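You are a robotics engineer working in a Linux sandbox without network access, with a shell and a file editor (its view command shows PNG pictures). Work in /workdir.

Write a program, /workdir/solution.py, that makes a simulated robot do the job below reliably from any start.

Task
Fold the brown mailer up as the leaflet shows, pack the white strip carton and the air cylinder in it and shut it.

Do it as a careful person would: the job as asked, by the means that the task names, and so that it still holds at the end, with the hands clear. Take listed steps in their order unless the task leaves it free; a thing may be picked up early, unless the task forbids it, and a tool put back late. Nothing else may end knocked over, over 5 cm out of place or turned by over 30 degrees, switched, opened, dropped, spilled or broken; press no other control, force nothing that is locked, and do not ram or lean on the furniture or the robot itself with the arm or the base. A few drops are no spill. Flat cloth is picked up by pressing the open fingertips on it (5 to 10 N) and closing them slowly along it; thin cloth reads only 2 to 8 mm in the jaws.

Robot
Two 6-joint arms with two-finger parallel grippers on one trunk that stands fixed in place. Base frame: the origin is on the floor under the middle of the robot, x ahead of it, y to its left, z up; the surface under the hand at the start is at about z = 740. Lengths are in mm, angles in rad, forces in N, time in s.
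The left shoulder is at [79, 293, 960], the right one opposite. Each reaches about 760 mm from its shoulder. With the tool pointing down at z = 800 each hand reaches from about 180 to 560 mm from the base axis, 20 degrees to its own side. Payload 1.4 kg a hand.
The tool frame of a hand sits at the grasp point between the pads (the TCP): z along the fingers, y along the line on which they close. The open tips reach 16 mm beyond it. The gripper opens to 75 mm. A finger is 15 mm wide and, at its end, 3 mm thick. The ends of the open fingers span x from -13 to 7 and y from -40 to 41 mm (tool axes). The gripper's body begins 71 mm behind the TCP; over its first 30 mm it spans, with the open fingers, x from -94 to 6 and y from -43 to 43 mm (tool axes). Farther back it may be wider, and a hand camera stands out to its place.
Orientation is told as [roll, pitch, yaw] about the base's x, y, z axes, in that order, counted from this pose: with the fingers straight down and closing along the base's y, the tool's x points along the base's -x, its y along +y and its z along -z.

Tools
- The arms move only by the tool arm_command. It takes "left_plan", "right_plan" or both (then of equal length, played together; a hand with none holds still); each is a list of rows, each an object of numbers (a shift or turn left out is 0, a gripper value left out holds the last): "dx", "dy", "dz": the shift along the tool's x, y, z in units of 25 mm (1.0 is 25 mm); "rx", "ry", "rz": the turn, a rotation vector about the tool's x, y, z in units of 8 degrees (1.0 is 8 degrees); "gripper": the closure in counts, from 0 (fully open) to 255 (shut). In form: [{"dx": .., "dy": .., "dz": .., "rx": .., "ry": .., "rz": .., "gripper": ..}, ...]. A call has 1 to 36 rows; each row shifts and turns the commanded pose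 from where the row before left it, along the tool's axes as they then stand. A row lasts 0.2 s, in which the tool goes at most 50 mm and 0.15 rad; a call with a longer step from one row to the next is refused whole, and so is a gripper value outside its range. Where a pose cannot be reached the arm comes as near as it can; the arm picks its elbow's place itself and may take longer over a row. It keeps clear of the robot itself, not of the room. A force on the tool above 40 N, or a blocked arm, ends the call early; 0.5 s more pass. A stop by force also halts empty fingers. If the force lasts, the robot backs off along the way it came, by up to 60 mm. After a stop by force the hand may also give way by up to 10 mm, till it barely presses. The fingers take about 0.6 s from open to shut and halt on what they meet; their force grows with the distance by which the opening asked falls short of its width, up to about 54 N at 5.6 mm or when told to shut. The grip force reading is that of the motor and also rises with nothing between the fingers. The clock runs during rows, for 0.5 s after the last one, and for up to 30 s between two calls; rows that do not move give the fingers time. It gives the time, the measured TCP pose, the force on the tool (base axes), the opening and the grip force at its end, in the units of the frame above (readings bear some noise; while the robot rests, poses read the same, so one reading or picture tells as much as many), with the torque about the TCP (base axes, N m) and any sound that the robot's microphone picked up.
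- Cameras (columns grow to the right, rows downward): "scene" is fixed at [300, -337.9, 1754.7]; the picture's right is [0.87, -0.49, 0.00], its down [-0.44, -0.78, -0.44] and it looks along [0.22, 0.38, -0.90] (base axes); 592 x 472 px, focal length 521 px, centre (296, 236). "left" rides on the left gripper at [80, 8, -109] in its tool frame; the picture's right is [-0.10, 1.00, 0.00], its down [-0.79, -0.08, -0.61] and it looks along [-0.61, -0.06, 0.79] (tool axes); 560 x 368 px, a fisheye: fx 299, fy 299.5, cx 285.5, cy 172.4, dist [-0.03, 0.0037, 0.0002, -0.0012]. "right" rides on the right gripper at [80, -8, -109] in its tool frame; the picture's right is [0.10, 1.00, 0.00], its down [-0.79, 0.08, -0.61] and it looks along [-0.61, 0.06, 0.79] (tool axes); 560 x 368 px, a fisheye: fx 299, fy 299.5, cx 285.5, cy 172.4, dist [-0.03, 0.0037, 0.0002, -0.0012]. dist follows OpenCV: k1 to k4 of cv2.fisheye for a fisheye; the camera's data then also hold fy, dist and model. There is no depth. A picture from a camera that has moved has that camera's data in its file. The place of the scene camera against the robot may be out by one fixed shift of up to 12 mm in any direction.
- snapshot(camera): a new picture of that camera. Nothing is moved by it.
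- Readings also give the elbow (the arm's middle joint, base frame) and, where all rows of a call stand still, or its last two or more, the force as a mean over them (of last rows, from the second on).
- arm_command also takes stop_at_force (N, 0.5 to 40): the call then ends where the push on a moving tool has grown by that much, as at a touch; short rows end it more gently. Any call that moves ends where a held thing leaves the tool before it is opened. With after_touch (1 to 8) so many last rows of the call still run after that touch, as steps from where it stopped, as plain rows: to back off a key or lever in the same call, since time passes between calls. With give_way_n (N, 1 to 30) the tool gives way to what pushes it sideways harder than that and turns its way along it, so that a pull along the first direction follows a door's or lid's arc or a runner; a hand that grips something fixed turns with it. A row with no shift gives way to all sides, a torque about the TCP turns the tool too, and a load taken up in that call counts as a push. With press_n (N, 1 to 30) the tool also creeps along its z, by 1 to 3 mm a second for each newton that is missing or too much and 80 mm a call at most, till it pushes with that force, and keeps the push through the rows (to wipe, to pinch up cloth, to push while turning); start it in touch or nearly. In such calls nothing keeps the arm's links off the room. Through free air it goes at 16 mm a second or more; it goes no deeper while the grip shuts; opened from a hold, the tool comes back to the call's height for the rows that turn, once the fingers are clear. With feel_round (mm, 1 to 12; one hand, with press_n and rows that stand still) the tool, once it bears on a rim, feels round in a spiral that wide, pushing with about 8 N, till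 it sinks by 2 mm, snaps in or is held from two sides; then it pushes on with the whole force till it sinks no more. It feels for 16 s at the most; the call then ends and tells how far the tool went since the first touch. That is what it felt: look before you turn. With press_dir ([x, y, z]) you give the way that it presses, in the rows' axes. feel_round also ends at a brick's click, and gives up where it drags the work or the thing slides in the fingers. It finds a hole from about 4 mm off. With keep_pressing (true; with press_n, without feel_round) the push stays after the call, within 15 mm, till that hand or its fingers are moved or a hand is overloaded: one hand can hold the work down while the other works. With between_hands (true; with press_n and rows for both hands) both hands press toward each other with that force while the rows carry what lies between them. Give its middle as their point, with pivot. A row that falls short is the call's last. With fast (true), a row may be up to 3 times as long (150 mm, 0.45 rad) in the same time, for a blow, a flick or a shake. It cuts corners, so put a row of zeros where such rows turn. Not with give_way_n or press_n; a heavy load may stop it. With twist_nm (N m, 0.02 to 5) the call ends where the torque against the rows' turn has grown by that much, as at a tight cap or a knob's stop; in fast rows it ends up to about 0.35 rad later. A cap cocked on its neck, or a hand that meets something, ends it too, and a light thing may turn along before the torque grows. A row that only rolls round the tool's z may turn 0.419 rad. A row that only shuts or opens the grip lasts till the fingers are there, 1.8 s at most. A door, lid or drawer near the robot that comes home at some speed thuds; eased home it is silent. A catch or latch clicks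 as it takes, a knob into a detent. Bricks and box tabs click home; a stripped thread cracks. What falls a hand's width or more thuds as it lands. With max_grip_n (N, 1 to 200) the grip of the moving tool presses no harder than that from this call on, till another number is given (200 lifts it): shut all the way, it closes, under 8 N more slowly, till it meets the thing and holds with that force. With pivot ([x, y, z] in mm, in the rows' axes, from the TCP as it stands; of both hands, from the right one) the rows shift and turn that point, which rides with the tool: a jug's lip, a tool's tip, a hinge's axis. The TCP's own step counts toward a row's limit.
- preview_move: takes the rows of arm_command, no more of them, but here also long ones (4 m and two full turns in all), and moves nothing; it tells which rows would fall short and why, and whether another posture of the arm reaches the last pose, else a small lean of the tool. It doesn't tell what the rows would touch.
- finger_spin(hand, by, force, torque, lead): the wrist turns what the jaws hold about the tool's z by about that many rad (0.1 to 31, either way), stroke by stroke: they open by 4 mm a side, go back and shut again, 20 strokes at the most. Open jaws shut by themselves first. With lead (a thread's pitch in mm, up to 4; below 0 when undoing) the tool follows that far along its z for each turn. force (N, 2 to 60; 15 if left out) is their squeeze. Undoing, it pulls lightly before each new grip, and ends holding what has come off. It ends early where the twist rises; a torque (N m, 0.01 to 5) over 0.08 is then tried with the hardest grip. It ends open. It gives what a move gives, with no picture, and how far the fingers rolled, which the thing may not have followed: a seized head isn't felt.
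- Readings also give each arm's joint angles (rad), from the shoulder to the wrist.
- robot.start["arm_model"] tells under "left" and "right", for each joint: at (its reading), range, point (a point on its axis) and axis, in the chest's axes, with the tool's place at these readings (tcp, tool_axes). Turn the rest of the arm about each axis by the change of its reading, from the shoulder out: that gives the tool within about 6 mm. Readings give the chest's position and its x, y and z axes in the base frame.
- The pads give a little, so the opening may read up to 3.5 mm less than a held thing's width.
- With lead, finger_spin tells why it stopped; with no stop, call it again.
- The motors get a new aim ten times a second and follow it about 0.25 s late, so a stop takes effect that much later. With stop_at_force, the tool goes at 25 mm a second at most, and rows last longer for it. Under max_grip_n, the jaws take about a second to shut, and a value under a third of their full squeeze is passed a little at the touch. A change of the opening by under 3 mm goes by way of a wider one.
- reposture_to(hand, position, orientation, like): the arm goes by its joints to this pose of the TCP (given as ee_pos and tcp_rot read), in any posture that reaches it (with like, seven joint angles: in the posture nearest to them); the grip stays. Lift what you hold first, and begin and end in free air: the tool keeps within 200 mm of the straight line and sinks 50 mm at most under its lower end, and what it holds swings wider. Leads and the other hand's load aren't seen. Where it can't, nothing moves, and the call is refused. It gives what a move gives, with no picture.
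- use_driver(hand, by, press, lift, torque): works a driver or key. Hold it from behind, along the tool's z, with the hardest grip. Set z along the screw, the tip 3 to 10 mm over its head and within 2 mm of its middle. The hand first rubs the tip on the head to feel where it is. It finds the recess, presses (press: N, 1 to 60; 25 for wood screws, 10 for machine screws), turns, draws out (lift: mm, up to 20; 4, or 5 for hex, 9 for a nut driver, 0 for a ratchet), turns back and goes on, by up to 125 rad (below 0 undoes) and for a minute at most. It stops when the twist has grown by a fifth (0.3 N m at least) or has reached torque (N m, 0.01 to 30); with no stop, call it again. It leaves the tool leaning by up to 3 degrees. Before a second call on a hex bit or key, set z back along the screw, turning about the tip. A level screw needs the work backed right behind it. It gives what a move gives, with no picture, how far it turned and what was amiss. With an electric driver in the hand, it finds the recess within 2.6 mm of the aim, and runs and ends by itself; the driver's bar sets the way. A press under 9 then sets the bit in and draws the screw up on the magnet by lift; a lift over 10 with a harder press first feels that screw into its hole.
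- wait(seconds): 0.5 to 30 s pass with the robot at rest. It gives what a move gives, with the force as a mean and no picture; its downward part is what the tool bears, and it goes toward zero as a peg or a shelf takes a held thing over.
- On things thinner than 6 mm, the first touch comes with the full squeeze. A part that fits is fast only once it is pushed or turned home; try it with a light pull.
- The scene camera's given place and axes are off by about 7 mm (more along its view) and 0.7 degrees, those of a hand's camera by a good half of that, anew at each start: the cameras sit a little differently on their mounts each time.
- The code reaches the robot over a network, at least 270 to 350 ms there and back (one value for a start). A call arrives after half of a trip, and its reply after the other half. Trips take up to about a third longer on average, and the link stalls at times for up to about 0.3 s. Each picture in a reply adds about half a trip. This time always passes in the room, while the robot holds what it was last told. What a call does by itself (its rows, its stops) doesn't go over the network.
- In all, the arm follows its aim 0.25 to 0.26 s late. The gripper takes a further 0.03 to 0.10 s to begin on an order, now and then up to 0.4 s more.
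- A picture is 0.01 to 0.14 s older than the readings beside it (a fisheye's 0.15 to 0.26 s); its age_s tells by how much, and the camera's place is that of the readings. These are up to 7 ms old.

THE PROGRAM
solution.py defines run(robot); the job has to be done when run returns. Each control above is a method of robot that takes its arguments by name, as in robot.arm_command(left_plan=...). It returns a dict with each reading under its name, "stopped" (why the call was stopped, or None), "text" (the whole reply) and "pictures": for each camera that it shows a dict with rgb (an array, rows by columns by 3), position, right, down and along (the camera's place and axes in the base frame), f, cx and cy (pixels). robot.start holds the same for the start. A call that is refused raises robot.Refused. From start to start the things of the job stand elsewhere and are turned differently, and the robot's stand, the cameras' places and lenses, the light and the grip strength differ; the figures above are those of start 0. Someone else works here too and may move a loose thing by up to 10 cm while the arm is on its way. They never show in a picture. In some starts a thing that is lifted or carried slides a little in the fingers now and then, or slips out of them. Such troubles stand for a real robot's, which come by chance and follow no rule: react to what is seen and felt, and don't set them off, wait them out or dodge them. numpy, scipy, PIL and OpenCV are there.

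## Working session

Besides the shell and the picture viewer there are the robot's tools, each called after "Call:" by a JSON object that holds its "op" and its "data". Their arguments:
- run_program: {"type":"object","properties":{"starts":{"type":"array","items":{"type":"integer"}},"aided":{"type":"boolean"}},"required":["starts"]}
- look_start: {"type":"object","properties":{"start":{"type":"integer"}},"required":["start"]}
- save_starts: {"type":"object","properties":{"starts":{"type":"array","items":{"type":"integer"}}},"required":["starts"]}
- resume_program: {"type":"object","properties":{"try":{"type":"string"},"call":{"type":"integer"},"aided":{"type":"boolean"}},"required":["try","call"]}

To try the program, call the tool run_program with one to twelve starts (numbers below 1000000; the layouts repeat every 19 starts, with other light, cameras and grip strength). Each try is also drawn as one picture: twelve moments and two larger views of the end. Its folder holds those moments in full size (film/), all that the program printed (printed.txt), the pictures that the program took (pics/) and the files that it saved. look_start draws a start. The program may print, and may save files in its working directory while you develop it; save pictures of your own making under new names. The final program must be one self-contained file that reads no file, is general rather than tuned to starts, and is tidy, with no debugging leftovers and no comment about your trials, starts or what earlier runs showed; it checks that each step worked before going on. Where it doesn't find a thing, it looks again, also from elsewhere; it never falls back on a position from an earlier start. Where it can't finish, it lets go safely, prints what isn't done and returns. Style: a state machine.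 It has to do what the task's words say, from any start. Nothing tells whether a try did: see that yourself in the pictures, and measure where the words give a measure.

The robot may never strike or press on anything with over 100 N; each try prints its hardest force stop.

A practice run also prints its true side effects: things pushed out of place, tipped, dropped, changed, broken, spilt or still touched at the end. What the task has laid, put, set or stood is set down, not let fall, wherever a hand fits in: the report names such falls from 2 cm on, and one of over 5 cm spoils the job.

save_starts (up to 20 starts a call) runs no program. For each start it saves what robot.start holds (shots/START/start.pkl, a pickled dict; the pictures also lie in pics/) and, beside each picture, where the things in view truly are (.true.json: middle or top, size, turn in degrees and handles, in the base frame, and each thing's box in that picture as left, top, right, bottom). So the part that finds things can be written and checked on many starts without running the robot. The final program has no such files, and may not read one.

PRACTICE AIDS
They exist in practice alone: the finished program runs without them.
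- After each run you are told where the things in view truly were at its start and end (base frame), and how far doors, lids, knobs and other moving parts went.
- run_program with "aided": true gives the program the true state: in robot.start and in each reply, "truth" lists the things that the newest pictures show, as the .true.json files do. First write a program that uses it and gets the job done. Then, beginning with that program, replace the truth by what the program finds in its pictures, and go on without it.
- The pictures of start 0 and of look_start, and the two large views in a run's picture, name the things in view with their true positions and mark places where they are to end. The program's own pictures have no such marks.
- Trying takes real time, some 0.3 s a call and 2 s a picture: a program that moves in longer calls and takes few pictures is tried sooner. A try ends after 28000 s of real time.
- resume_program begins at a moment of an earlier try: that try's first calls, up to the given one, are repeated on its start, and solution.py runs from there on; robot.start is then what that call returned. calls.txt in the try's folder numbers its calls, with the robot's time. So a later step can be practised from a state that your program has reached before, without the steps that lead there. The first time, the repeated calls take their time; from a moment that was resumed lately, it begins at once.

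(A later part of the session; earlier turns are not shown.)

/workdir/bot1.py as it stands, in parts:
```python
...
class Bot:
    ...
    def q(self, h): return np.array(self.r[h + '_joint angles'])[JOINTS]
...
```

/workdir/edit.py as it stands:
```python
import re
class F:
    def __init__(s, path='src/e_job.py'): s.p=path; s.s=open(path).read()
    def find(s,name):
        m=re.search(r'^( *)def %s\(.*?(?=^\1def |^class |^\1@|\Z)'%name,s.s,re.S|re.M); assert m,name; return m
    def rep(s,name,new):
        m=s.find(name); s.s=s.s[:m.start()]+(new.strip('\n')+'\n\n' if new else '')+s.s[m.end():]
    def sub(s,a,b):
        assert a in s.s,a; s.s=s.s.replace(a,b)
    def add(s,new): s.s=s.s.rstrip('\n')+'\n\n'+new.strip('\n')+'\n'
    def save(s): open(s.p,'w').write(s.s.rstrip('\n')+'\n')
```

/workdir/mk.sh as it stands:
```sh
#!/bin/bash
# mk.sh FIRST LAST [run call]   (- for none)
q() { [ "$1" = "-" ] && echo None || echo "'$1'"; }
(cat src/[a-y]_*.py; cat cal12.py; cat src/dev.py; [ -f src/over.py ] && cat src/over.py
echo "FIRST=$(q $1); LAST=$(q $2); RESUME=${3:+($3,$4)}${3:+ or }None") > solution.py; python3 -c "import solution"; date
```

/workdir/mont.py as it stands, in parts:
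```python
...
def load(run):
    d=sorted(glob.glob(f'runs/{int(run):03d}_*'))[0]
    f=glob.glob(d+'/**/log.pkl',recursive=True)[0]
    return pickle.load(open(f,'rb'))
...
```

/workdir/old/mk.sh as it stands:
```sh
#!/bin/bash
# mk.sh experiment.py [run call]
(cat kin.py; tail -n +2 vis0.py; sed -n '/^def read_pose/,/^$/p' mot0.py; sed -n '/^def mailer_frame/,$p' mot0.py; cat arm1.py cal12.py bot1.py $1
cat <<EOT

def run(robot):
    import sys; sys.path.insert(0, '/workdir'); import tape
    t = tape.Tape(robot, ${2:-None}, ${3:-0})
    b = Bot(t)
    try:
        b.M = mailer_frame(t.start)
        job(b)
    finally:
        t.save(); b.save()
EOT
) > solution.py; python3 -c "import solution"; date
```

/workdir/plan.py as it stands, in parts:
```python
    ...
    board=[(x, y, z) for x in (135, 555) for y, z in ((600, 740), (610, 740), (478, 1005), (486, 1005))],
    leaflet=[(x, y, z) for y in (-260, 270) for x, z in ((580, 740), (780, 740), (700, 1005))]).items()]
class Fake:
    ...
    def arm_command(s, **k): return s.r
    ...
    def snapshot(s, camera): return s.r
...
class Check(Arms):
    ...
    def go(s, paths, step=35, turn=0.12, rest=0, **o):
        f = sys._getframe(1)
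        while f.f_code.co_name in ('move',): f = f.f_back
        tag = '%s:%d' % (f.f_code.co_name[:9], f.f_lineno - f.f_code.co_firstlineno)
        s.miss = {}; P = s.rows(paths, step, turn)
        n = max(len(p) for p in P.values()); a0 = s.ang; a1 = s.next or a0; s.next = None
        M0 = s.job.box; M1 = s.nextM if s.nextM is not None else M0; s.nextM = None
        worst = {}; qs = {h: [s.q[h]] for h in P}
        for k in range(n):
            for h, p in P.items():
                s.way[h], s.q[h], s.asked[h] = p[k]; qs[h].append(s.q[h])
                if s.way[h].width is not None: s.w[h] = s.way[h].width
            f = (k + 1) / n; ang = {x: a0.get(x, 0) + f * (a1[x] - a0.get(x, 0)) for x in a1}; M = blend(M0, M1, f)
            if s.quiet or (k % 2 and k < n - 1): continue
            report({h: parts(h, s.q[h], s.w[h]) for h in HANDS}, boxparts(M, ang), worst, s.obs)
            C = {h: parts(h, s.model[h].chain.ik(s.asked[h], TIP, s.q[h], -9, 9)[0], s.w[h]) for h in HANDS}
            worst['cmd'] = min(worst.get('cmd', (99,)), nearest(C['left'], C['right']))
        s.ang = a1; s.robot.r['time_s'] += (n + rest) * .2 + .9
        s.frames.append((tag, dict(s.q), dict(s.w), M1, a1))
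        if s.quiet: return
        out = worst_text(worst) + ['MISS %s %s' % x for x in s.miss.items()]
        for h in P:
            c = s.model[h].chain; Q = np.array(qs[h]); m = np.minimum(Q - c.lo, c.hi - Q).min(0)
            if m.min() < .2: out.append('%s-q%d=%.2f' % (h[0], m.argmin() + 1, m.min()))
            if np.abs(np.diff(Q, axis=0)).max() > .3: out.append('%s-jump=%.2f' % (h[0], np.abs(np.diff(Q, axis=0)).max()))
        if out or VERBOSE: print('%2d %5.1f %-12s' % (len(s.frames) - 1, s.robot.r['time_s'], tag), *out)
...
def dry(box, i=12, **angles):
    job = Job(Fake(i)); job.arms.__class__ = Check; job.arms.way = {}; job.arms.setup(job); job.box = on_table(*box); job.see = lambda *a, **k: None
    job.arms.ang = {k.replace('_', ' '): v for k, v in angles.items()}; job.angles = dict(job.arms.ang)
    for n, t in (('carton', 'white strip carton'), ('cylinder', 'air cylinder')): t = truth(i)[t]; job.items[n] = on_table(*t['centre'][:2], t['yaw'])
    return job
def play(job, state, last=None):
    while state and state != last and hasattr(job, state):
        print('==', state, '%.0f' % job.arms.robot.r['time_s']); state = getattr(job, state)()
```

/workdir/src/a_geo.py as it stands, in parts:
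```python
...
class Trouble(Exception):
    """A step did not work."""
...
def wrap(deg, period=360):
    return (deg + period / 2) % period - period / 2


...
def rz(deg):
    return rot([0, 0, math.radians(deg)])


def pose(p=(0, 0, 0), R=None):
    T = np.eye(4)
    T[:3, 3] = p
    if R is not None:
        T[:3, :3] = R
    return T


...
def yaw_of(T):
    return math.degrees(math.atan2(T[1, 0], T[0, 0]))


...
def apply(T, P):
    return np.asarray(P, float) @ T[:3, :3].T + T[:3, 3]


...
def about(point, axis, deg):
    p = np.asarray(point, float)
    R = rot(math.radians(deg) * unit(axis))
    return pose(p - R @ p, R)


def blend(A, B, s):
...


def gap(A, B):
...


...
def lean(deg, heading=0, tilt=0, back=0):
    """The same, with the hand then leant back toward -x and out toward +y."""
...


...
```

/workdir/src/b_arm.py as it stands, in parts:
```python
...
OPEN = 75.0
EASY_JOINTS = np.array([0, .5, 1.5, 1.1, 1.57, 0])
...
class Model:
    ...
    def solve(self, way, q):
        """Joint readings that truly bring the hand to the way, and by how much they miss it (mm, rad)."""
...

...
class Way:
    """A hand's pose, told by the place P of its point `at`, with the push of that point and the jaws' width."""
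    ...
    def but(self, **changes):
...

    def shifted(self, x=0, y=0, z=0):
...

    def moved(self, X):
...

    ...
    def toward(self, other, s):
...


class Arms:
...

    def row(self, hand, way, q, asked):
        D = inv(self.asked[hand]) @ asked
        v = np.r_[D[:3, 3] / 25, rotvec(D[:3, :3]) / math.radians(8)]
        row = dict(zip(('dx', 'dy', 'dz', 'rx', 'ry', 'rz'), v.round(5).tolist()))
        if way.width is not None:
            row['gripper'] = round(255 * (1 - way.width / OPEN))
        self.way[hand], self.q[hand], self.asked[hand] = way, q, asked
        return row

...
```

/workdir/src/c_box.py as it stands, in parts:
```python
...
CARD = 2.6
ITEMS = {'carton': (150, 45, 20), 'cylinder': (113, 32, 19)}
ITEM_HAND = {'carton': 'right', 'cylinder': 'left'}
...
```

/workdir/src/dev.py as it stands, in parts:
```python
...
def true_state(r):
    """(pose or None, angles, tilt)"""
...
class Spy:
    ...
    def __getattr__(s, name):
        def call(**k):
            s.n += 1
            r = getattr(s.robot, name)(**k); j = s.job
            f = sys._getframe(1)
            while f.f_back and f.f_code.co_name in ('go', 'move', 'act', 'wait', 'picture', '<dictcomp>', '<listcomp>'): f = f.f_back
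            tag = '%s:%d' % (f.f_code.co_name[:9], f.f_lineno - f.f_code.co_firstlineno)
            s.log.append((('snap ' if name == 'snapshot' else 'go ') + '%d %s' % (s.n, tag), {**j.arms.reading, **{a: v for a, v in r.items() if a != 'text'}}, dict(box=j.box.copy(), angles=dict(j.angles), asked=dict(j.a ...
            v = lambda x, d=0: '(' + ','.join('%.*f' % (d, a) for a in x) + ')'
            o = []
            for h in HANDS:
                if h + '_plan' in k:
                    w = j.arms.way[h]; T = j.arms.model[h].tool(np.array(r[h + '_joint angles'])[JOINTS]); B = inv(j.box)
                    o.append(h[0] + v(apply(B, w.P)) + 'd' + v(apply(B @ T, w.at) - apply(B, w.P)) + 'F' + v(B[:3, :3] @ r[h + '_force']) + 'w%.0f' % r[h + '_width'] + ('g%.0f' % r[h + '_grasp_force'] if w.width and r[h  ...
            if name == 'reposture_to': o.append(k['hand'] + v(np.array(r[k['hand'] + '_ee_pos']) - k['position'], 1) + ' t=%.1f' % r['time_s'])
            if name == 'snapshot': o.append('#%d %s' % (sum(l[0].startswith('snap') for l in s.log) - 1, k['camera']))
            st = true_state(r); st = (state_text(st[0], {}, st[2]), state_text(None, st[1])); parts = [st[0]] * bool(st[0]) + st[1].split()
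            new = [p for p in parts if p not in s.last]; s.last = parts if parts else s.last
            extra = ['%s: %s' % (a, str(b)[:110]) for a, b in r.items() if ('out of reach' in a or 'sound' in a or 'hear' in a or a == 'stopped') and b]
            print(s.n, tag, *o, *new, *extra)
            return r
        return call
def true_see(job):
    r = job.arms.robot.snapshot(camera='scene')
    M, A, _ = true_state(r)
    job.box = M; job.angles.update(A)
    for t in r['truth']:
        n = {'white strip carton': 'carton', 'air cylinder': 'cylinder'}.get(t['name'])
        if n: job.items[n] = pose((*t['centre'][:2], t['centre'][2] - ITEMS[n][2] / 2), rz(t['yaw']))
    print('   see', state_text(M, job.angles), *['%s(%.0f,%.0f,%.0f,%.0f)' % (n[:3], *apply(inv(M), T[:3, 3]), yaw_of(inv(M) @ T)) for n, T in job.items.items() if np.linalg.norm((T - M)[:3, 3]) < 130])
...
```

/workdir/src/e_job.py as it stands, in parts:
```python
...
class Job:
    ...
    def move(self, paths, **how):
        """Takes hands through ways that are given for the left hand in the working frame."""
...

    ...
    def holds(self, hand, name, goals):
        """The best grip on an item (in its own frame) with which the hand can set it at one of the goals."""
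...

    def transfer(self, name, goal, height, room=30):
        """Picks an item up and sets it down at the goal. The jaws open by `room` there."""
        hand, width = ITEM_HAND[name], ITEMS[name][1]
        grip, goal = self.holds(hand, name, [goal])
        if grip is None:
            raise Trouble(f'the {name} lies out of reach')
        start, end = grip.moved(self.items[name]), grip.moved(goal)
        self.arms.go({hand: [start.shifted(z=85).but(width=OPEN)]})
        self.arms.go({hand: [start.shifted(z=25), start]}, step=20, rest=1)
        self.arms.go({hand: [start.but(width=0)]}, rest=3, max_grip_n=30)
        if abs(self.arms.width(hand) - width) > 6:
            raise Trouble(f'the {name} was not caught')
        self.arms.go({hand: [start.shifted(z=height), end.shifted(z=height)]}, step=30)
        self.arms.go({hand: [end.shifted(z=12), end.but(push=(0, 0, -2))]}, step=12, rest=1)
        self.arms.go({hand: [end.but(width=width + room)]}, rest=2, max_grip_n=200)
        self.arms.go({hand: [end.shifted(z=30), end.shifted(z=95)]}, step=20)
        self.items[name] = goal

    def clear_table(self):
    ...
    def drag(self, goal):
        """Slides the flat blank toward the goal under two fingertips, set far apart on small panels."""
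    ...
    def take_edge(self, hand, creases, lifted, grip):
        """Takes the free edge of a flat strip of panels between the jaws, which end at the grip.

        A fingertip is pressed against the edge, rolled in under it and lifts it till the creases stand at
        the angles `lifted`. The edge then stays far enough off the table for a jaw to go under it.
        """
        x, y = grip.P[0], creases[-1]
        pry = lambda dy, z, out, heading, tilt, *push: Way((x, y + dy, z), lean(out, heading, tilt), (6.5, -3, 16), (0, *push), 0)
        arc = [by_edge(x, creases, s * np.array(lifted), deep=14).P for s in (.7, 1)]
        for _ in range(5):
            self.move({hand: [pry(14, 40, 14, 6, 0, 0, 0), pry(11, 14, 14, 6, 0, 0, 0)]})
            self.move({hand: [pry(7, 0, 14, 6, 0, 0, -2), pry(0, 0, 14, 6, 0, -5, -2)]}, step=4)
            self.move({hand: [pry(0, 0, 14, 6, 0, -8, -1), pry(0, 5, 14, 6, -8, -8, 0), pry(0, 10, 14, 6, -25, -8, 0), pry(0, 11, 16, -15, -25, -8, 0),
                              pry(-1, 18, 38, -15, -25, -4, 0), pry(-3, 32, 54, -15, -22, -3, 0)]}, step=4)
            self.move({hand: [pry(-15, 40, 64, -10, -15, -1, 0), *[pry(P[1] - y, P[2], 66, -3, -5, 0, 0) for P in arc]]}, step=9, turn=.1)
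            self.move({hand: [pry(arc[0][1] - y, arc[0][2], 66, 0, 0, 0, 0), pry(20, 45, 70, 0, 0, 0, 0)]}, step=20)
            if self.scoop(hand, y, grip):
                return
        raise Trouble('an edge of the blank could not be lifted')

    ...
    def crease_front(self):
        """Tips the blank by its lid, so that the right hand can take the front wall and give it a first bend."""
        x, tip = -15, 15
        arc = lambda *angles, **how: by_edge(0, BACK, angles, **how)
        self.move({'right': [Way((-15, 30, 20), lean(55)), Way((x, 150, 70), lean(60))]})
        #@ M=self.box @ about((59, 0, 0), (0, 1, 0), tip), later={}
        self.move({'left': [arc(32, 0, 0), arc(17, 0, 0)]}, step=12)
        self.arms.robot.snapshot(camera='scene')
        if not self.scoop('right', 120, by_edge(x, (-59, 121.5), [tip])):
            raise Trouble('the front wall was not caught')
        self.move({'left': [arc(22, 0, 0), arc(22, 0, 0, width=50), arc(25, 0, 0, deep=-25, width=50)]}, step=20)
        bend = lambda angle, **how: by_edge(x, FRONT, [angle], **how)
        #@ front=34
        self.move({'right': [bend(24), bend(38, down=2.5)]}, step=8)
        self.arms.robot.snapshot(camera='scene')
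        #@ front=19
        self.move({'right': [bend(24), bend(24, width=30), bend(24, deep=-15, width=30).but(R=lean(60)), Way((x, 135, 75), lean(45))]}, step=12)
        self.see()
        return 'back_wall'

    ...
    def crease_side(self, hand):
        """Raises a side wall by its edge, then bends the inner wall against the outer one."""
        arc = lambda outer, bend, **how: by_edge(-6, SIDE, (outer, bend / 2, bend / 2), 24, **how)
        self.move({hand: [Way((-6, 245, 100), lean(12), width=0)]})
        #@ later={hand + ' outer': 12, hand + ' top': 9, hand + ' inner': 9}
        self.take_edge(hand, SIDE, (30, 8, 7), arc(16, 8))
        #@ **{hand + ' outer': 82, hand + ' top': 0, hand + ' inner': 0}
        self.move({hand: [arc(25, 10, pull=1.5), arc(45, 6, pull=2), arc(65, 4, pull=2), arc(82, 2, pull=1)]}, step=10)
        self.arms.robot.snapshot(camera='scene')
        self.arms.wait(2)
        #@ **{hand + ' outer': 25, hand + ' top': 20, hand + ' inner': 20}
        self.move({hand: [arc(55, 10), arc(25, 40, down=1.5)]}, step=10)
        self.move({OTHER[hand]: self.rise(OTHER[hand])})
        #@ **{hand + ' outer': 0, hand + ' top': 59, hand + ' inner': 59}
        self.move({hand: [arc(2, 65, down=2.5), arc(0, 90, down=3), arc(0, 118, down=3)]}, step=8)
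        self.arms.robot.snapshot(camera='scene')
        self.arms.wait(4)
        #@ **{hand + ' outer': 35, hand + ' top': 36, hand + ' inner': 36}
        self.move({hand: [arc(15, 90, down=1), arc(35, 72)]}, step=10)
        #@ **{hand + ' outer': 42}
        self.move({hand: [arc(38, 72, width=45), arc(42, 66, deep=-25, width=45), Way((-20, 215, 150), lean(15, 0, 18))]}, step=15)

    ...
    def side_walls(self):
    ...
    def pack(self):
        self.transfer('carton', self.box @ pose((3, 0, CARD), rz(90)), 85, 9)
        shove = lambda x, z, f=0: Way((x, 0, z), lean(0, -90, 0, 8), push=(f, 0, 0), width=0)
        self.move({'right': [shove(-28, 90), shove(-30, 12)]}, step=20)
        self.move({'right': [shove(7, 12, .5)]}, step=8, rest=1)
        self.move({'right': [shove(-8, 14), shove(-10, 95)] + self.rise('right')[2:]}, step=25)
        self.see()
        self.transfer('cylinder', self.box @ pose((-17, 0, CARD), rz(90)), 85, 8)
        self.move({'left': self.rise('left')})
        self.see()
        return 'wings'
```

```bash
cd /workdir; cat > /tmp/e.py <<'EOF'
from edit import F
f=F()
f.sub("[pry(-15, 40, 64, -10, -15, -1, 0), *[pry(P[1] - y, P[2], 66, -3, -5, 0, 0) for P in arc]]","[pry(-15, 42, 58, -10, -15, -1, 0), *[pry(P[1] - y, P[2], 56, -3, -5, 0, 0) for P in arc]]")
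f.sub("[pry(arc[0][1] - y, arc[0][2], 66, 0, 0, 0, 0), pry(20, 45, 70, 0, 0, 0, 0)]","[pry(arc[0][1] - y, arc[0][2], 56, 0, 0, 0, 0), pry(16, 45, 54, 0, 0, 0, 0)]")
f.sub("(30, 8, 7), arc(16, 8)","(32, 8, 7), arc(24, 10)")
f.sub("[arc(25, 10, pull=1.5), arc(45, 6, pull=2)","[arc(45, 6, pull=2)")
f.sub("x, tip = -15, 15","x, tip = -15, 26")
f.sub("Way((x, 150, 70), lean(60))]})\n        #@ M=self.box @ about((59, 0, 0), (0, 1, 0), tip)","Way((x, 140, 75), lean(50))]})\n        #@ M=self.box @ about((59, 0, 0), (0, 1, 0), 13)")
f.sub("[bend(24), bend(38, down=2.5)]","[bend(32), bend(42, down=2.5)]")
f.sub("[bend(24), bend(24, width=30), bend(24, deep=-15, width=30).but(R=lean(60)), Way((x, 135, 75), lean(45))]","[bend(30), bend(30, width=30), bend(30, deep=-15, width=30), Way((x, 130, 75), lean(45))]")
f.sub("        self.move({'left': [arc(22, 0, 0), arc(22, 0, 0, width=50), arc(25, 0, 0, deep=-25, width=50)]}, step=20)","        self.move({'left': [arc(17, 0, 0, width=50), arc(22, 0, 0, deep=-20, width=50).but(R=lean(60))]}, step=20)")
f.rep('transfer','''
    def transfer(self, name, goal, height, room=30, via=None):
        """Picks an item up and sets it down at the goal, coming from the point via. The jaws open by `room` there."""
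        hand, width = ITEM_HAND[name], ITEMS[name][1]
        grip, goal = self.holds(hand, name, [goal])
        if grip is None:
            raise Trouble(f'the {name} lies out of reach')
        start, end = grip.moved(self.items[name]), grip.moved(goal)
        self.arms.travel(hand, start.shifted(z=85).but(width=OPEN))
        self.arms.go({hand: [start.shifted(z=25), start]}, step=20, rest=1)
        self.arms.go({hand: [start.but(width=0)]}, rest=3, max_grip_n=30)
        if abs(self.arms.width(hand) - width) > 6:
            raise Trouble(f'the {name} was not caught')
        self.arms.go({hand: [start.shifted(z=height)]}, step=30)
        self.arms.travel(hand, end.shifted(z=height) if via is None else end.but(P=(*via[:2], end.P[2] + height)))
        self.arms.go({hand: [end.shifted(z=height), end.shifted(z=14)]}, step=25)
        self.arms.go({hand: [end.but(push=(0, 0, -2))]}, step=8, rest=1)
        self.arms.go({hand: [end.but(width=width + room)]}, rest=2, max_grip_n=200)
        self.arms.go({hand: [end.shifted(z=30), end.shifted(z=95)]}, step=20)
        self.items[name] = goal
''')
f.sub("self.box @ pose((3, 0, CARD), rz(90)), 85, 9)","self.box @ pose((0, 0, CARD), rz(90)), 85, 9, apply(self.box, (-5, -230, 0)))")
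f.sub("self.box @ pose((-17, 0, CARD), rz(90)), 85, 8)","self.box @ pose((-17, 0, CARD), rz(90)), 85, 8, apply(self.box, (-17, 230, 0)))")
f.save()
f=F('src/b_arm.py')
f.sub("    def row(self, hand, way, q, asked):",'''    def travel(self, hand, way):
        """Goes straight to a way, turning the hand the way round that its wrist allows."""
        model, here = self.model[hand], self.way[hand].but(push=(0, 0, 0))
        roll = model.solve(way, EASY_JOINTS)[0][5] - self.q[hand][5]
        half = here.toward(way, .5)
        options = [half, half.but(R=half.R @ rz(180))]
        self.go({hand: [min(options, key=lambda w: abs(model.solve(w, self.q[hand])[0][5] - self.q[hand][5] - roll / 2)), way]})

    def row(self, hand, way, q, asked):''')
f.save()
f=F('plan.py')
f.sub("leaflet=[(x, y, z) for y in (-260, 270) for x, z in ((580, 740), (780, 740), (700, 1005))])","leaflet=[(x, y, z) for y in (-215, 205) for x, z in ((578, 740), (780, 740), (700, 1005))], leaflet2=[(x, y, z) for y in (-260, 260) for x, z in ((615, 740), (780, 740), (735, 1005))])")
f.sub("in ('move',)","in ('move', 'travel')")
f.save()
f=F('src/dev.py'); f.sub("('go', 'move',","('go', 'move', 'travel',"); f.save()
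EOF
python3 /tmp/e.py; cat > p1.py <<'EOF'
from plan import *
j=dry((335,-60,90)); j.arms.fake_width=dict(left=32,right=45)
j.clear_table(); j.arms.fake_width={}
play(j,'crease_back','side_walls'); j.side_walls(); j.arms.fake_width=dict(left=32,right=45); j.pack()
EOF
python3 p1.py | grep -E "obs|transfer|pack|MISS"; ./mk.sh - pack
```

```text
 0   2.9 transfer:7   r-obs=16(tip-/gauges)
 1   5.0 transfer:8   r-obs=-14(finger-/gauges)
 2   6.7 transfer:9   r-obs=4(finger-/gauges)
 3   8.0 transfer:12  r-obs=12(finger-/gauges)
 7  14.4 transfer:16  r-obs=18(finger+/leaflet)
 8  16.5 transfer:17  r-obs=19(finger+/leaflet)
 9  20.2 transfer:7   l-q4=0.14
47 119.8 front_wal:3  r-box=2(body/front) r-obs=2(yawmotor/gauges)
48 122.1 front_wal:6  r-obs=2(yawmotor/gauges)
49 124.8 front_wal:9  r-obs=6(yawmotor/gauges)
72 201.5 back_ear:3   r-obs=17(yawmotor/gauges) r-jump=0.30
87 264.2 nudge_wal:4  l-box=1(finger-/left wing) l-obs=16(body/leaflet) MISS left (0, 1) l-q4=0.03 l-jump=0.32
88 266.9 nudge_wal:6  l-box=2(finger-/left wing) l-obs=17(yawmotor/leaflet) r-box=5(body/lid)
125 363.4 take_edge:12 r-obs=18(body/tray)
126 365.9 take_edge:14 r-obs=7(yawmotor/gauges)
127 367.8 take_edge:15 r-obs=5(yawmotor/gauges)
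128 369.1 scoop:3      r-obs=-5(yawmotor/gauges)
129 370.8 scoop:4      r-obs=-1(yawmotor/gauges)
150 428.3 transfer:8   r-obs=18(finger+/leaflet)
154 438.7 transfer:14  r-box=-2(yawmotor/flap)
155 440.2 transfer:15  r-box=-3(yawmotor/flap)
156 441.7 transfer:16  r-box=-2(yawmotor/flap)
157 443.8 transfer:17  r-box=-2(yawmotor/flap)
158 446.1 pack:3       r-box=5(finger+/front)
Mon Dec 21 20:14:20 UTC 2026
```

Call:
{"op": "run_program", "data": {"starts": [12], "aided": true}}

```text
start 12: the program ran to its end; ended at 29 s after 13 calls; force stops 0; side effects: none; picture: runs/046_start12/film.png
truly, at the start (base frame, mm): brown mailer middle [295.0, -13.0, 741.0], turned -88.0 degrees; white strip carton middle [498.0, -335.0, 750.0], turned -36.0 degrees; brown mailer inside top [299.0, -12.0, 743.0], turned -88.0 degrees; air cylinder middle [407.0, 323.0, 749.0], turned 85.0 degrees; green plug gauge middle [432.0, -528.0, 782.0], turned -90.0 degrees; red plug gauge middle [432.0, -458.0, 782.0], turned -90.0 degrees; yellow oil bottle middle [462.0, -602.0, 790.0], turned -90.0 degrees; brown mailer left outer wall middle [290.0, 122.0, 741.0], turned to -0.0 degrees (shut 90.0, open 0.0); brown mailer left wall top middle [289.0, 157.0, 741.0], turned to 0.0 degrees (shut 90.0, open 0.0); brown mailer left back ear middle [380.0, 116.0, 741.0], turned to 0.0 degrees (shut 90.0, open 0.0); brown mailer left inner wall middle [288.0, 191.0, 741.0], turned to 0.0 degrees (shut 90.0, open 0.0); brown mailer left front ear middle [202.0, 111.0, 741.0], turned to -0.0 degrees (shut 90.0, open 0.0); brown mailer back wall middle [385.0, -10.0, 741.0], turned to -0.0 degrees (shut 90.0, open 0.0); brown mailer left lid wing middle [471.0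, 108.0, 741.0], turned to 0.0 degrees (shut 90.0, open 0.0); brown mailer front wall middle [204.0, -15.0, 741.0], turned to 0.0 degrees (shut 90.0, open 0.0); brown mailer lid middle [474.0, -7.0, 741.0], turned to -0.0 degrees (shut 90.0, open 0.0)
truly, at the end (base frame, mm): brown mailer middle [295.0, -13.0, 741.0], turned -88.0 degrees; white strip carton middle [549.0, -304.0, 750.0], turned 0.0 degrees; brown mailer inside top [299.0, -12.0, 743.0], turned -88.0 degrees; air cylinder middle [414.0, 237.0, 749.0], turned 80.0 degrees; brown mailer left inner wall middle [288.0, 191.0, 741.0], turned to 0.0 degrees (shut 90.0, open 0.0); brown mailer left wall top middle [289.0, 157.0, 741.0], turned to 0.0 degrees (shut 90.0, open 0.0); red plug gauge middle [432.0, -458.0, 782.0], turned -90.0 degrees; brown mailer left back ear middle [380.0, 116.0, 741.0], turned to 0.0 degrees (shut 90.0, open 0.0); brown mailer right lid wing middle [478.0, -122.0, 741.0], turned to 0.0 degrees (shut 90.0, open 0.0); brown mailer left lid wing middle [471.0, 108.0, 741.0], turned to 0.0 degrees (shut 90.0, open 0.0); brown mailer left outer wall middle [290.0, 122.0, 741.0], turned to -0.0 degrees (shut 90.0, open 0.0); brown mailer right back ear middle [388.0, -136.0, 741.0], turned to 0.0 degrees (shut 90.0, open 0.0); green plug gauge middle [432.0, -528.0, 782.0], turned -90.0 degrees; brown mailer right inner wall middle [301.0, -217.0, 741.0], turned to 0.0 degrees (shut 90.0, open 0.0); brown mailer right wall top middle [300.0, -182.0, 741.0], turned to 0.0 degrees (shut 90.0, open 0.0); brown mailer left front ear middle [202.0, 111.0, 741.0], turned to -0.0 degrees (shut 90.0, open 0.0)
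truly, parts that move: brown mailer left outer wall turns from 90 (shut) to 0 (open) degrees: -0 at the start, -0 to -0 on the way, -0 at the end; brown mailer left wall top turns from 90 (shut) to 0 (open) degrees: 0 at the start, 0 to 0 on the way, 0 at the end; brown mailer left back ear turns from 90 (shut) to 0 (open) degrees: 0 at the start, 0 to 0 on the way, 0 at the end; brown mailer left inner wall turns from 90 (shut) to 0 (open) degrees: 0 at the start, 0 to 0 on the way, 0 at the end; brown mailer left front ear turns from 90 (shut) to 0 (open) degrees: -0 at the start, -0 to -0 on the way, -0 at the end; brown mailer back wall turns from 90 (shut) to 0 (open) degrees: -0 at the start, -0 to -0 on the way, -0 at the end; brown mailer left lid wing turns from 90 (shut) to 0 (open) degrees: 0 at the start, 0 to 0 on the way, 0 at the end; brown mailer front wall turns from 90 (shut) to 0 (open) degrees: 0 at the start, 0 to 0 on the way, 0 at the end
== 0 survey t=0
1 true_see:1 #0 scene M(295,-13,1.9)
   see M(295,-13,1.9)
== 1 clear_table t=0
2 transfer:7 r(193,-329,92)d(-3,-1,0)F(-1,-0,2)w75 M(295,-13,2.0)
3 transfer:8 r(193,-329,7)d(2,-1,5)F(-2,-1,-0)w75
4 transfer:9 r(193,-329,7)d(2,0,4)F(-0,1,0)w45
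5 transfer:12 r(193,-329,42)d(-3,0,-6)F(-1,-0,-3)w45
6 transfer:13 r(251,-296,42)d(-4,-3,-3)F(-6,0,-1)w45
7 transfer:14 r(251,-296,21)d(-1,-3,-1)F(-1,0,-0)w45
8 transfer:15 r(251,-296,7)d(-3,-2,4)F(-1,1,4)w45
9 transfer:16 r(251,-296,7)d(0,-2,3)F(-2,-1,0)w75
10 transfer:17 r(251,-296,102)d(-3,1,-4)F(-1,-1,-2)w75
11 transfer:7 l(123,332,92)d(-2,-1,-0)F(-4,-0,0)w75
12 transfer:8 l(123,332,6)d(2,-1,3)F(1,0,1)w75
13 transfer:9 l(123,332,6)d(1,-1,0)F(0,-0,0)w0
ERROR Trouble('the cylinder was not caught') [('run', 930), ('clear_table', 523), ('transfer', 512)]
```

```bash
cd /workdir; cat > /tmp/e.py <<'EOF'
from edit import F
f=F()
f.rep('transfer','''
    def look_at(self, name):
        true_see(self, ITEM_HAND[name])

    def pick(self, name, goal):
        """Takes an item so that it can be set down at the goal. Gives the hand's ways at both places."""
        hand = ITEM_HAND[name]
        for _ in range(5):
            place = self.items[name]
            grip, turned = self.holds(hand, name, [goal])
            if grip is None:
                raise Trouble(f'the {name} lies out of reach')
            self.arms.travel(hand, grip.moved(place).shifted(z=85).but(width=OPEN))
            self.look_at(name)
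            if gap(place, self.items[name])[0] > 15 or abs(wrap(yaw_of(place) - yaw_of(self.items[name]), 180)) > 10:
                continue
            start = grip.moved(self.items[name])
            self.arms.go({hand: [start.shifted(z=30), start]}, step=20, rest=1)
            self.arms.go({hand: [start.but(width=0)]}, rest=3, max_grip_n=30)
            if abs(self.arms.width(hand) - ITEMS[name][1]) < 6:
                return start, grip.moved(turned)
            self.arms.go({hand: [start.but(width=OPEN), start.shifted(z=85)]}, rest=1, max_grip_n=200)
            self.look_at(name)
        raise Trouble(f'the {name} could not be picked up')

    def transfer(self, name, goal, height, room=30, via=None):
        """Picks an item up and sets it down at the goal, coming from the point via. The jaws open by `room` there."""
        hand = ITEM_HAND[name]
        start, end = self.pick(name, goal)
        self.arms.go({hand: [start.shifted(z=height)]}, step=30)
        self.arms.travel(hand, end.shifted(z=height) if via is None else end.but(P=(*via[:2], end.P[2] + height)))
        self.arms.go({hand: [end.shifted(z=height), end.shifted(z=14)]}, step=25)
        self.arms.go({hand: [end.but(push=(0, 0, -2))]}, step=8, rest=1)
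        self.arms.go({hand: [end.but(width=min(ITEMS[name][1] + room, OPEN))]}, rest=2, max_grip_n=200)
        self.arms.go({hand: [end.shifted(z=30), end.shifted(z=95)]}, step=20)
        self.items[name] = goal
''')
f.save()
f=F('src/dev.py')
f.sub("def true_see(job):\n    r = job.arms.robot.snapshot(camera='scene')\n    M, A, _ = true_state(r)\n    job.box = M;","def true_see(job, camera='scene'):\n    r = job.arms.robot.snapshot(camera=camera)\n    M, A, _ = true_state(r)\n    M = job.box if M is None else M; job.box = M;")
f.save()
f=F('plan.py'); f.sub("job.see = lambda *a, **k: None","job.see = job.look_at = lambda *a, **k: None"); f.save()
EOF
python3 /tmp/e.py;  ./mk.sh - pack
```

```text
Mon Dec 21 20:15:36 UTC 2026
```

Call:
{"op": "run_program", "data": {"starts": [12], "aided": true}}

```text
start 12: the program ran to its end; ended at 170 s after 79 calls; force stops 0; side effects: spares box is still touched; spares box front is still touched; picture: runs/047_start12/film.png
truly, at the start (base frame, mm): brown mailer middle [295.0, -13.0, 741.0], turned -88.0 degrees; white strip carton middle [498.0, -335.0, 750.0], turned -36.0 degrees; brown mailer inside top [299.0, -12.0, 743.0], turned -88.0 degrees; air cylinder middle [407.0, 323.0, 749.0], turned 85.0 degrees; green plug gauge middle [432.0, -528.0, 782.0], turned -90.0 degrees; red plug gauge middle [432.0, -458.0, 782.0], turned -90.0 degrees; yellow oil bottle middle [462.0, -602.0, 790.0], turned -90.0 degrees; brown mailer left outer wall middle [290.0, 122.0, 741.0], turned to -0.0 degrees (shut 90.0, open 0.0); brown mailer left wall top middle [289.0, 157.0, 741.0], turned to 0.0 degrees (shut 90.0, open 0.0); brown mailer left back ear middle [380.0, 116.0, 741.0], turned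 to 0.0 degrees (shut 90.0, open 0.0); brown mailer left inner wall middle [288.0, 191.0, 741.0], turned to 0.0 degrees (shut 90.0, open 0.0); brown mailer left front ear middle [202.0, 111.0, 741.0], turned to -0.0 degrees (shut 90.0, open 0.0); brown mailer back wall middle [385.0, -10.0, 741.0], turned to -0.0 degrees (shut 90.0, open 0.0); brown mailer left lid wing middle [471.0, 108.0, 741.0], turned to 0.0 degrees (shut 90.0, open 0.0); brown mailer front wall middle [204.0, -15.0, 741.0], turned to 0.0 degrees (shut 90.0, open 0.0); brown mailer lid middle [474.0, -7.0, 741.0], turned to -0.0 degrees (shut 90.0, open 0.0)
truly, at the end (base frame, mm): brown mailer middle [325.0, -51.0, 741.0], turned -5.0 degrees; white strip carton middle [549.0, -304.0, 750.0], turned -1.0 degrees; brown mailer inside top [325.0, -47.0, 743.0], turned -5.0 degrees; air cylinder middle [532.0, 323.0, 749.0], turned 90.0 degrees; brown mailer front wall middle [319.0, -113.0, 773.0], turned to 83.0 degrees (shut 90.0, open 0.0); brown mailer back wall middle [331.0, 15.0, 773.0], turned to 78.4 degrees (shut 90.0, open 0.0); brown mailer right outer wall middle [459.0, -63.0, 742.0], turned to 0.0 degrees (shut 90.0, open 0.0); brown mailer left front ear middle [193.0, -101.0, 771.0], turned to 0.3 degrees (shut 90.0, open 0.0); brown mailer right front ear middle [444.0, -125.0, 771.0], turned to 0.0 degrees (shut 90.0, open 0.0); brown mailer right wall top middle [494.0, -67.0, 742.0], turned to 0.2 degrees (shut 90.0, open 0.0); brown mailer lid middle [332.0, 26.0, 860.0], turned to 6.2 degrees (shut 90.0, open 0.0); brown mailer right lid wing middle [447.0, 15.0, 861.0], turned to 0.2 degrees (shut 90.0, open 0.0); brown mailer left outer wall middle [190.0, -38.0,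 742.0], turned to 0.1 degrees (shut 90.0, open 0.0); brown mailer right inner wall middle [528.0, -70.0, 742.0], turned to -0.1 degrees (shut 90.0, open 0.0); brown mailer left wall top middle [155.0, -34.0, 742.0], turned to -0.0 degrees (shut 90.0, open 0.0); brown mailer left back ear middle [205.0, 27.0, 771.0], turned to -1.1 degrees (shut 90.0, open 0.0)
truly, parts that move: brown mailer left outer wall turns from 90 (shut) to 0 (open) degrees: -0 at the start, -0 to 0.5 on the way, 0.1 at the end; brown mailer left wall top turns from 90 (shut) to 0 (open) degrees: 0 at the start, 0 to 0 on the way, -0 at the end; brown mailer left back ear turns from 90 (shut) to 0 (open) degrees: 0 at the start, -7.3 to 0.1 on the way, -1.1 at the end; brown mailer left inner wall turns from 90 (shut) to 0 (open) degrees: 0 at the start, 0 to 0 on the way, 0 at the end; brown mailer left front ear turns from 90 (shut) to 0 (open) degrees: -0 at the start, -0 to 0.3 on the way, 0.3 at the end; brown mailer back wall turns from 90 (shut) to 0 (open) degrees: -0 at the start, -0 to 138.4 on the way, 78.4 at the end; brown mailer left lid wing turns from 90 (shut) to 0 (open) degrees: 0 at the start, -0.1 to 0.1 on the way, 0.1 at the end; brown mailer front wall turns from 90 (shut) to 0 (open) degrees: 0 at the start, 0 to 83 on the way, 83 at the end
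229,0,139)d(8,-1,-7)F(4,-3,-0)w0 B=16 flap=5 lid=26
47 take_edge:15 l(309,0,45)d(-1,-0,3)F(-1,3,2)w0 flap=1 lid=6
48 scoop:3 l(303,0,4)d(3,-2,2)F(0,-0,2)w56
49 scoop:4 l(278,0,4)d(3,1,-1)F(4,-3,-1)w56
50 pinch:2 l(267,0,58)d(-0,-1,-0)F(-3,2,2)w56 B=2 lid=8
51 pinch:3 l(267,0,58)d(0,-1,-0)F(0,-0,-0)w2g53 B=6 lid=12
52 crease_ba:8 l(86,-0,216)d(8,2,-4)F(4,7,-6)w2g53 M(328,-50,86.2 t0 z1) B=68 lid=18
53 crease_ba:9 #7 scene
54 crease_ba:11 l(204,0,162)d(2,0,-0)F(2,-6,1)w2g53 M(329,-50,86.2) B=40 flap=-2 lid=11
== 54 crease_front t=109
55 crease_fr:4 r(-140,15,75)d(0,2,-2)F(0,-1,-3)w0 M(329,-52,86.1 t1 z1) B=39 flap=-1
56 crease_fr:6 l(266,0,64)d(-1,1,-1)F(-1,3,1)w2g53 M(324,-53,85.3 t15 z16) B=27 flap=-2 lid=7
57 crease_fr:7 #8 scene
58 scoop:3 r(-130,15,4)d(-3,-3,0)F(-2,1,1)w56 M(324,-53,85.2 t15 z16)
59 scoop:4 r(-105,15,4)d(-1,-2,-2)F(-1,-1,1)w56
60 pinch:2 r(-87,15,73)d(-2,2,-3)F(1,-0,-4)w56 M(324,-52,85.3 t17 z18) B=29
61 pinch:3 r(-87,15,73)d(-1,0,-2)F(-0,-1,0)w3g53 M(324,-50,85.5 t24 z28) B=34 flap=-1 F=2 lid=9
62 crease_fr:10 l(295,0,96)d(-2,-0,0)F(1,-2,-2)w50 M(324,-51,85.3 t26 z26) B=27 F=1 lid=8
63 crease_fr:13 r(-92,15,31)d(4,2,4)F(-0,-1,1)w3g53 M(325,-50,85.2 t5 z6) F=33
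64 crease_fr:14 #9 scene
65 crease_fr:16 r(-130,15,75)d(-1,-0,-1)F(-1,-1,-2)w30 M(324,-51,85.0) F=13
66 true_see:1 #10 scene
   see M(324,-51,85.0) B=27 F=13 lid=8
== 66 back_wall t=131
67 pin_from_:2 r(-20,15,17)d(-1,-2,1)F(-0,-0,1)w0
68 pin_from_:3 r(-20,15,3)d(-6,-2,-4)F(0,3,17)w0
69 back_wall:4 l(121,10,30)d(2,-2,-1)F(2,-1,-1)w0 B=30 Lo=0 lid=10
70 back_wall:6 l(53,10,53)d(-3,1,-3)F(4,2,-2)w0 B=100 lid=8
71 back_wall:8 l(21,10,37)d(-1,1,-2)F(12,4,8)w0 B=138 flap=-1 LBe=-6 RBe=-6
72 back_wall:9 #11 scene
73 back_wall:10 M(324,-52,84.8) LBe=-7 RBe=-7
74 back_wall:12 l(90,10,55)d(-1,-1,-4)F(-0,-1,0)w0 B=80 LBe=-1 lid=6 RBe=-1
75 true_see:1 #12 scene
   see M(324,-52,84.8) B=80 flap=-1 F=13 LBe=-1 lid=6 RBe=-1
== 75 front_wall t=156
76 front_wal:3 l(10,-45,17)d(2,1,-1)F(1,2,0)w0 r(-142,32,18)d(0,2,-2)F(-0,1,1)w0 M(324,-52,85.0)
77 front_wal:6 l(10,-45,3)d(-0,-1,-2)F(3,4,18)w0
78 front_wal:9 r(-100,32,18)d(-9,0,-10)F(-5,-0,-4)w0 M(324,-51,84.7) F=19
79 front_wal:11 r(-62,32,53)d(-5,-12,1)F(-5,-3,-1)w0 M(325,-51,84.7) B=78 F=83 right hand out of reach, approached as far as the arm can: row 9 (row 9: the arm would meet the robot's body; short by 6.0 mm and 0.035 rad)
ERROR Trouble('a move was cut short (out of reach)') [('run', 946), ('front_wall', 684), ('move', 475), ('go', 360)]
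```

```bash
cd /workdir; python3 -c "
from mont import *
L=load(47); r=L[-1][1]; print({k:v for k,v in r.items() if k not in ('pictures','truth','arm_model')}); print(L[-1][2]['asked'])"; cut -c1-150 runs/047_start12/printed.txt | sed -n '14,52p'; tail -3 runs/047_start12/calls.txt | cut -c1-600
```

```text
{'stopped': None, 'text': "time_s: 167.2\nleft_ee_pos: [373.0, -35.7, 757.4]\nleft_tcp_rot: [0.042, 0.007, -0.098]\nleft_force: [-0.9, 0.7, 16.9]\nleft_moment: [-0.04, -0.03, 0.01]\nleft_width: 0.2\nleft_grasp_force: 40.3\nleft_joint angles: [0.771, 1.136, 0.0, 0.97, 1.066, 1.599, 0.674]\nleft_elbow: [247.8, 118.9, 1071.2]\nright_ee_pos: [282.8, -167.1, 753.4]\nright_tcp_rot: [0.944, 0.026, -0.052]\nright_force: [0.0, -5.1, -4.3]\nright_moment: [-0.04, -0.08, 0.04]\nright_width: 0.1\nright_grasp_force: 41.3\nright_joint angles: [-0.016, 0.684, 0.0, 2.4, 0.037, 0.627, 0.061]\nright_elbow: [245.6, -304.7, 1165.8]\nright joints allow a turn about the tool's z of: [2.094, -2.269]\nchest position: [-0.3, -0.0, 959.9]\nchest axes: [[1.0, 0.0, 0.0002], [0.0, 1.0, 0.0], [-0.0002, 0.0, 1.0]]", 'time_s': 170.0, 'left_ee_pos': [373.1, -35.2, 757.4], 'left_tcp_rot': [0.045, 0.007, -0.098], 'left_force': [-0.8, 2.1, 17.3], 'left_moment': [-0.05, -0.06, 0.01], 'left_width': 0.2, 'left_grasp_force': 40.5, 'left_joint angles': [0.771, 1.138, 0.0, 0.97, 1.068, 1.6, 0.674], 'left_elbow': [247.8, 118.9, 1071.2], 'right_ee_pos': [300.1, -127.6, 791.4], 'right_tcp_rot': [1.002, -0.132, -0.208], 'right_force': [2.8, -5.1, -1.1], 'right_moment': [-0.04, 0.04, 0.0], 'right_width': 0.1, 'right_grasp_force': 41.6, 'right_joint angles': [0.119, 0.487, 0.0, 2.651, -0.559, 0.682, 0.527], 'right_elbow': [202.1, -284.0, 1191.8], "right joints allow a turn about the tool's z of": [1.571, -2.793],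 'chest position': [-0.3, -0.0, 959.9], 'chest axes': [[1.0, 0.0, 0.0002], [0.0, 1.0, 0.0], [-0.0002, 0.0, 1.0]], 'right hand out of reach, approached as far as the arm can': "row 9 (row 9: the arm would meet the robot's body; short by 6.0 mm and 0.035 rad)"}
{'left': array([[-9.94947594e-01,  9.67611081e-02, -2.67688665e-02,
         3.64255311e+02],
       [ 9.33082296e-02,  9.89637173e-01,  1.09141378e-01,
        -1.80178333e+01],
       [ 3.70521060e-02,  1.06092196e-01, -9.93665732e-01,
         7.06204323e+02],
       [ 0.00000000e+00,  0.00000000e+00,  0.00000000e+00,
         1.00000000e+00]]), 'right': array([[-9.73976383e-01,  8.28817001e-03,  2.26497930e-01,
         2.87933927e+02],
       [ 1.96921795e-01,  5.25709803e-01,  8.27557254e-01,
        -1.13922120e+02],
       [-1.12213247e-01,  8.50623600e-01, -5.13661054e-01,
         7.98589406e+02],
       [ 0.00000000e+00,  0.00000000e+00,  0.00000000e+00,
         1.00000000e+00]])}
10 transfer:8 r(250,-296,7)d(-2,-2,1)F(-1,-0,1)w75
11 transfer:9 r(250,-296,102)d(-4,-0,-5)F(2,-0,-1)w75
12 pick:8 l(124,332,92)d(-2,-1,0)F(-3,-1,0)w75
13 true_see:1 #2 left
   see M(295,-13,2.0)
14 pick:13 l(124,332,6)d(3,-0,3)F(0,-1,-0)w75
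15 pick:14 l(124,332,6)d(2,-1,1)F(2,1,0)w32
16 transfer:4 l(124,332,42)d(-3,-1,-4)F(2,-0,-2)w32
17 transfer:5 l(251,324,42)d(2,1,-0)F(-9,0,-1)w32
18 transfer:6 l(251,324,21)d(-2,2,-1)F(1,0,-1)w32
19 transfer:7 l(251,324,7)d(-1,2,0)F(1,0,5)w32
20 transfer:8 l(251,324,7)d(1,1,-2)F(0,0,-0)w62
21 transfer:9 l(251,324,102)d(-2,1,-8)F(-0,0,-1)w62
22 true_see:1 #3 scene
   see M(295,-13,2.0)
== 22 turn_blank t=38
23 drag:16 l(185,115,13)d(0,1,2)F(1,-1,0)w0 r(0,-135,13)d(1,-2,3)F(0,-1,1)w0 M(295,-13,1.8)
24 drag:17 l(185,115,3)d(0,2,0)F(3,-1,6)w0 r(0,-135,3)d(3,-2,-1)F(-1,1,5)w0 M(295,-13,1.6)
25 drag:18 l(72,187,3)d(5,-1,0)F(5,-1,4)w0 r(113,-121,3)d(9,5,-1)F(-6,-2,3)w0 M(315,-20,33.2)
26 drag:19 l(72,187,48)d(-3,2,-2)F(0,1,-0)w0 r(113,-121,48)d(-3,-1,-5)F(3,1,-2)w0 M(315,-20,33.4 t0 z1)
27 true_see:1 #4 scene
   see M(315,-20,33.4)
== 27 turn_blank t=50
28 drag:16 l(265,0,13)d(-1,-2,3)F(-2,3,1)w0 r(-90,-127,13)d(1,1,5)F(1,-1,1)w0
29 drag:17 l(265,0,3)d(-1,1,1)F(-4,3,5)w0 r(-90,-127,3)d(3,-0,-0)F(1,-0,4)w0
30 drag:18 l(141,177,3)d(11,-8,0)F(5,-4,3)w0 r(51,-189,3)d(-7,1,-4)F(-3,0,5)w0 M(323,-36,71.1 t0 z1)
31 drag:19 l(141,177,48)d(-1,2,-2)F(1,-1,-1)w0 r(51,-189,48)d(-4,-1,-6)F(-1,1,-1)w0 M(323,-36,71.6 t0 z1)
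32 true_see:1 #5 scene M(323,-36,71.3 t0 z1)
   see M(323,-36,71.3)
== 32 turn_blank t=62
33 drag:16 l(265,0,13)d(-3,-2,-1)F(-0,3,0)w0 r(-90,-127,13)d(1,-2,4)F(0,-1,0)w0
34 drag:17 l(265,0,3)d(-2,-2,-1)F(-1,2,4)w0 r(-90,-127,3)d(1,-2,-1)F(-0,-0,5)w0
35 drag:18 l(232,66,3)d(-1,-4,0)F(2,-4,5)w0 r(-64,-168,3)d(2,0,-0)F(-1,1,4)w0 M(328,-52,85.8 t0 z1)
36 drag:19 l(232,66,48)d(-1,2,-3)F(0,-1,-2)w0 r(-64,-168,48)d(-1,2,-5)F(-1,0,-1)w0
37 true_see:1 #6 scene
   see M(328,-52,85.8)
== 37 turn_blank t=70
38 anchor:6 left(-1.4,0.2,-2.4) t=71.9
39 anchor:6 right(-3.1,0.9,-4.5) t=72.9
77 164.5 s arm_command
78 167.2 s arm_command
79 170.0 s arm_command
```

```bash
cd /workdir; cat > /tmp/e.py <<'EOF'
from edit import F
f=F()
f.sub("""        x = -32
        hold = Way((45, 10, CARD)""","""        x = np.clip(314 - apply(self.frame, (0, -59, 0))[0], -32, 0)
        hold = Way((x + 77, 10, CARD)""")
f.sub("SIDEWAYS = (335, -60, 90)","SIDEWAYS = (340, -55, 90)")
f.sub("STRAIGHT = (370, 0, 0)","STRAIGHT = (370, 15, 0)")
f.sub("self.drag(goal)","self.drag(blend(self.box, goal, 1.15))")
f.save()
EOF
python3 /tmp/e.py; cat > src/over.py <<'EOF'
def probe(self):
    R=self.arms.robot
    def c(rows):
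        r=R.robot.arm_command(right_plan=rows); print(r['right_ee_pos'],r['right_tcp_rot'],{k:v for k,v in r.items() if 'reach' in k or k=='stopped'})
    c([{'dz':0}]); c([{'dy':1}]*4); c([{'dx':-1.5}]*9); c([{'dx':-1.5}]*2); c([{'dx':1.5}]*11)
    c([{'dz':1}]*4); c([{'dx':1}]*3); c([{'dx':-1}]*3)
    c([{'dx':1}]*3+[{'dx':-1}]*3)
Job.probe=probe
EOF
./mk.sh probe -
```

```text
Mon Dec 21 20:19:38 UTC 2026
```

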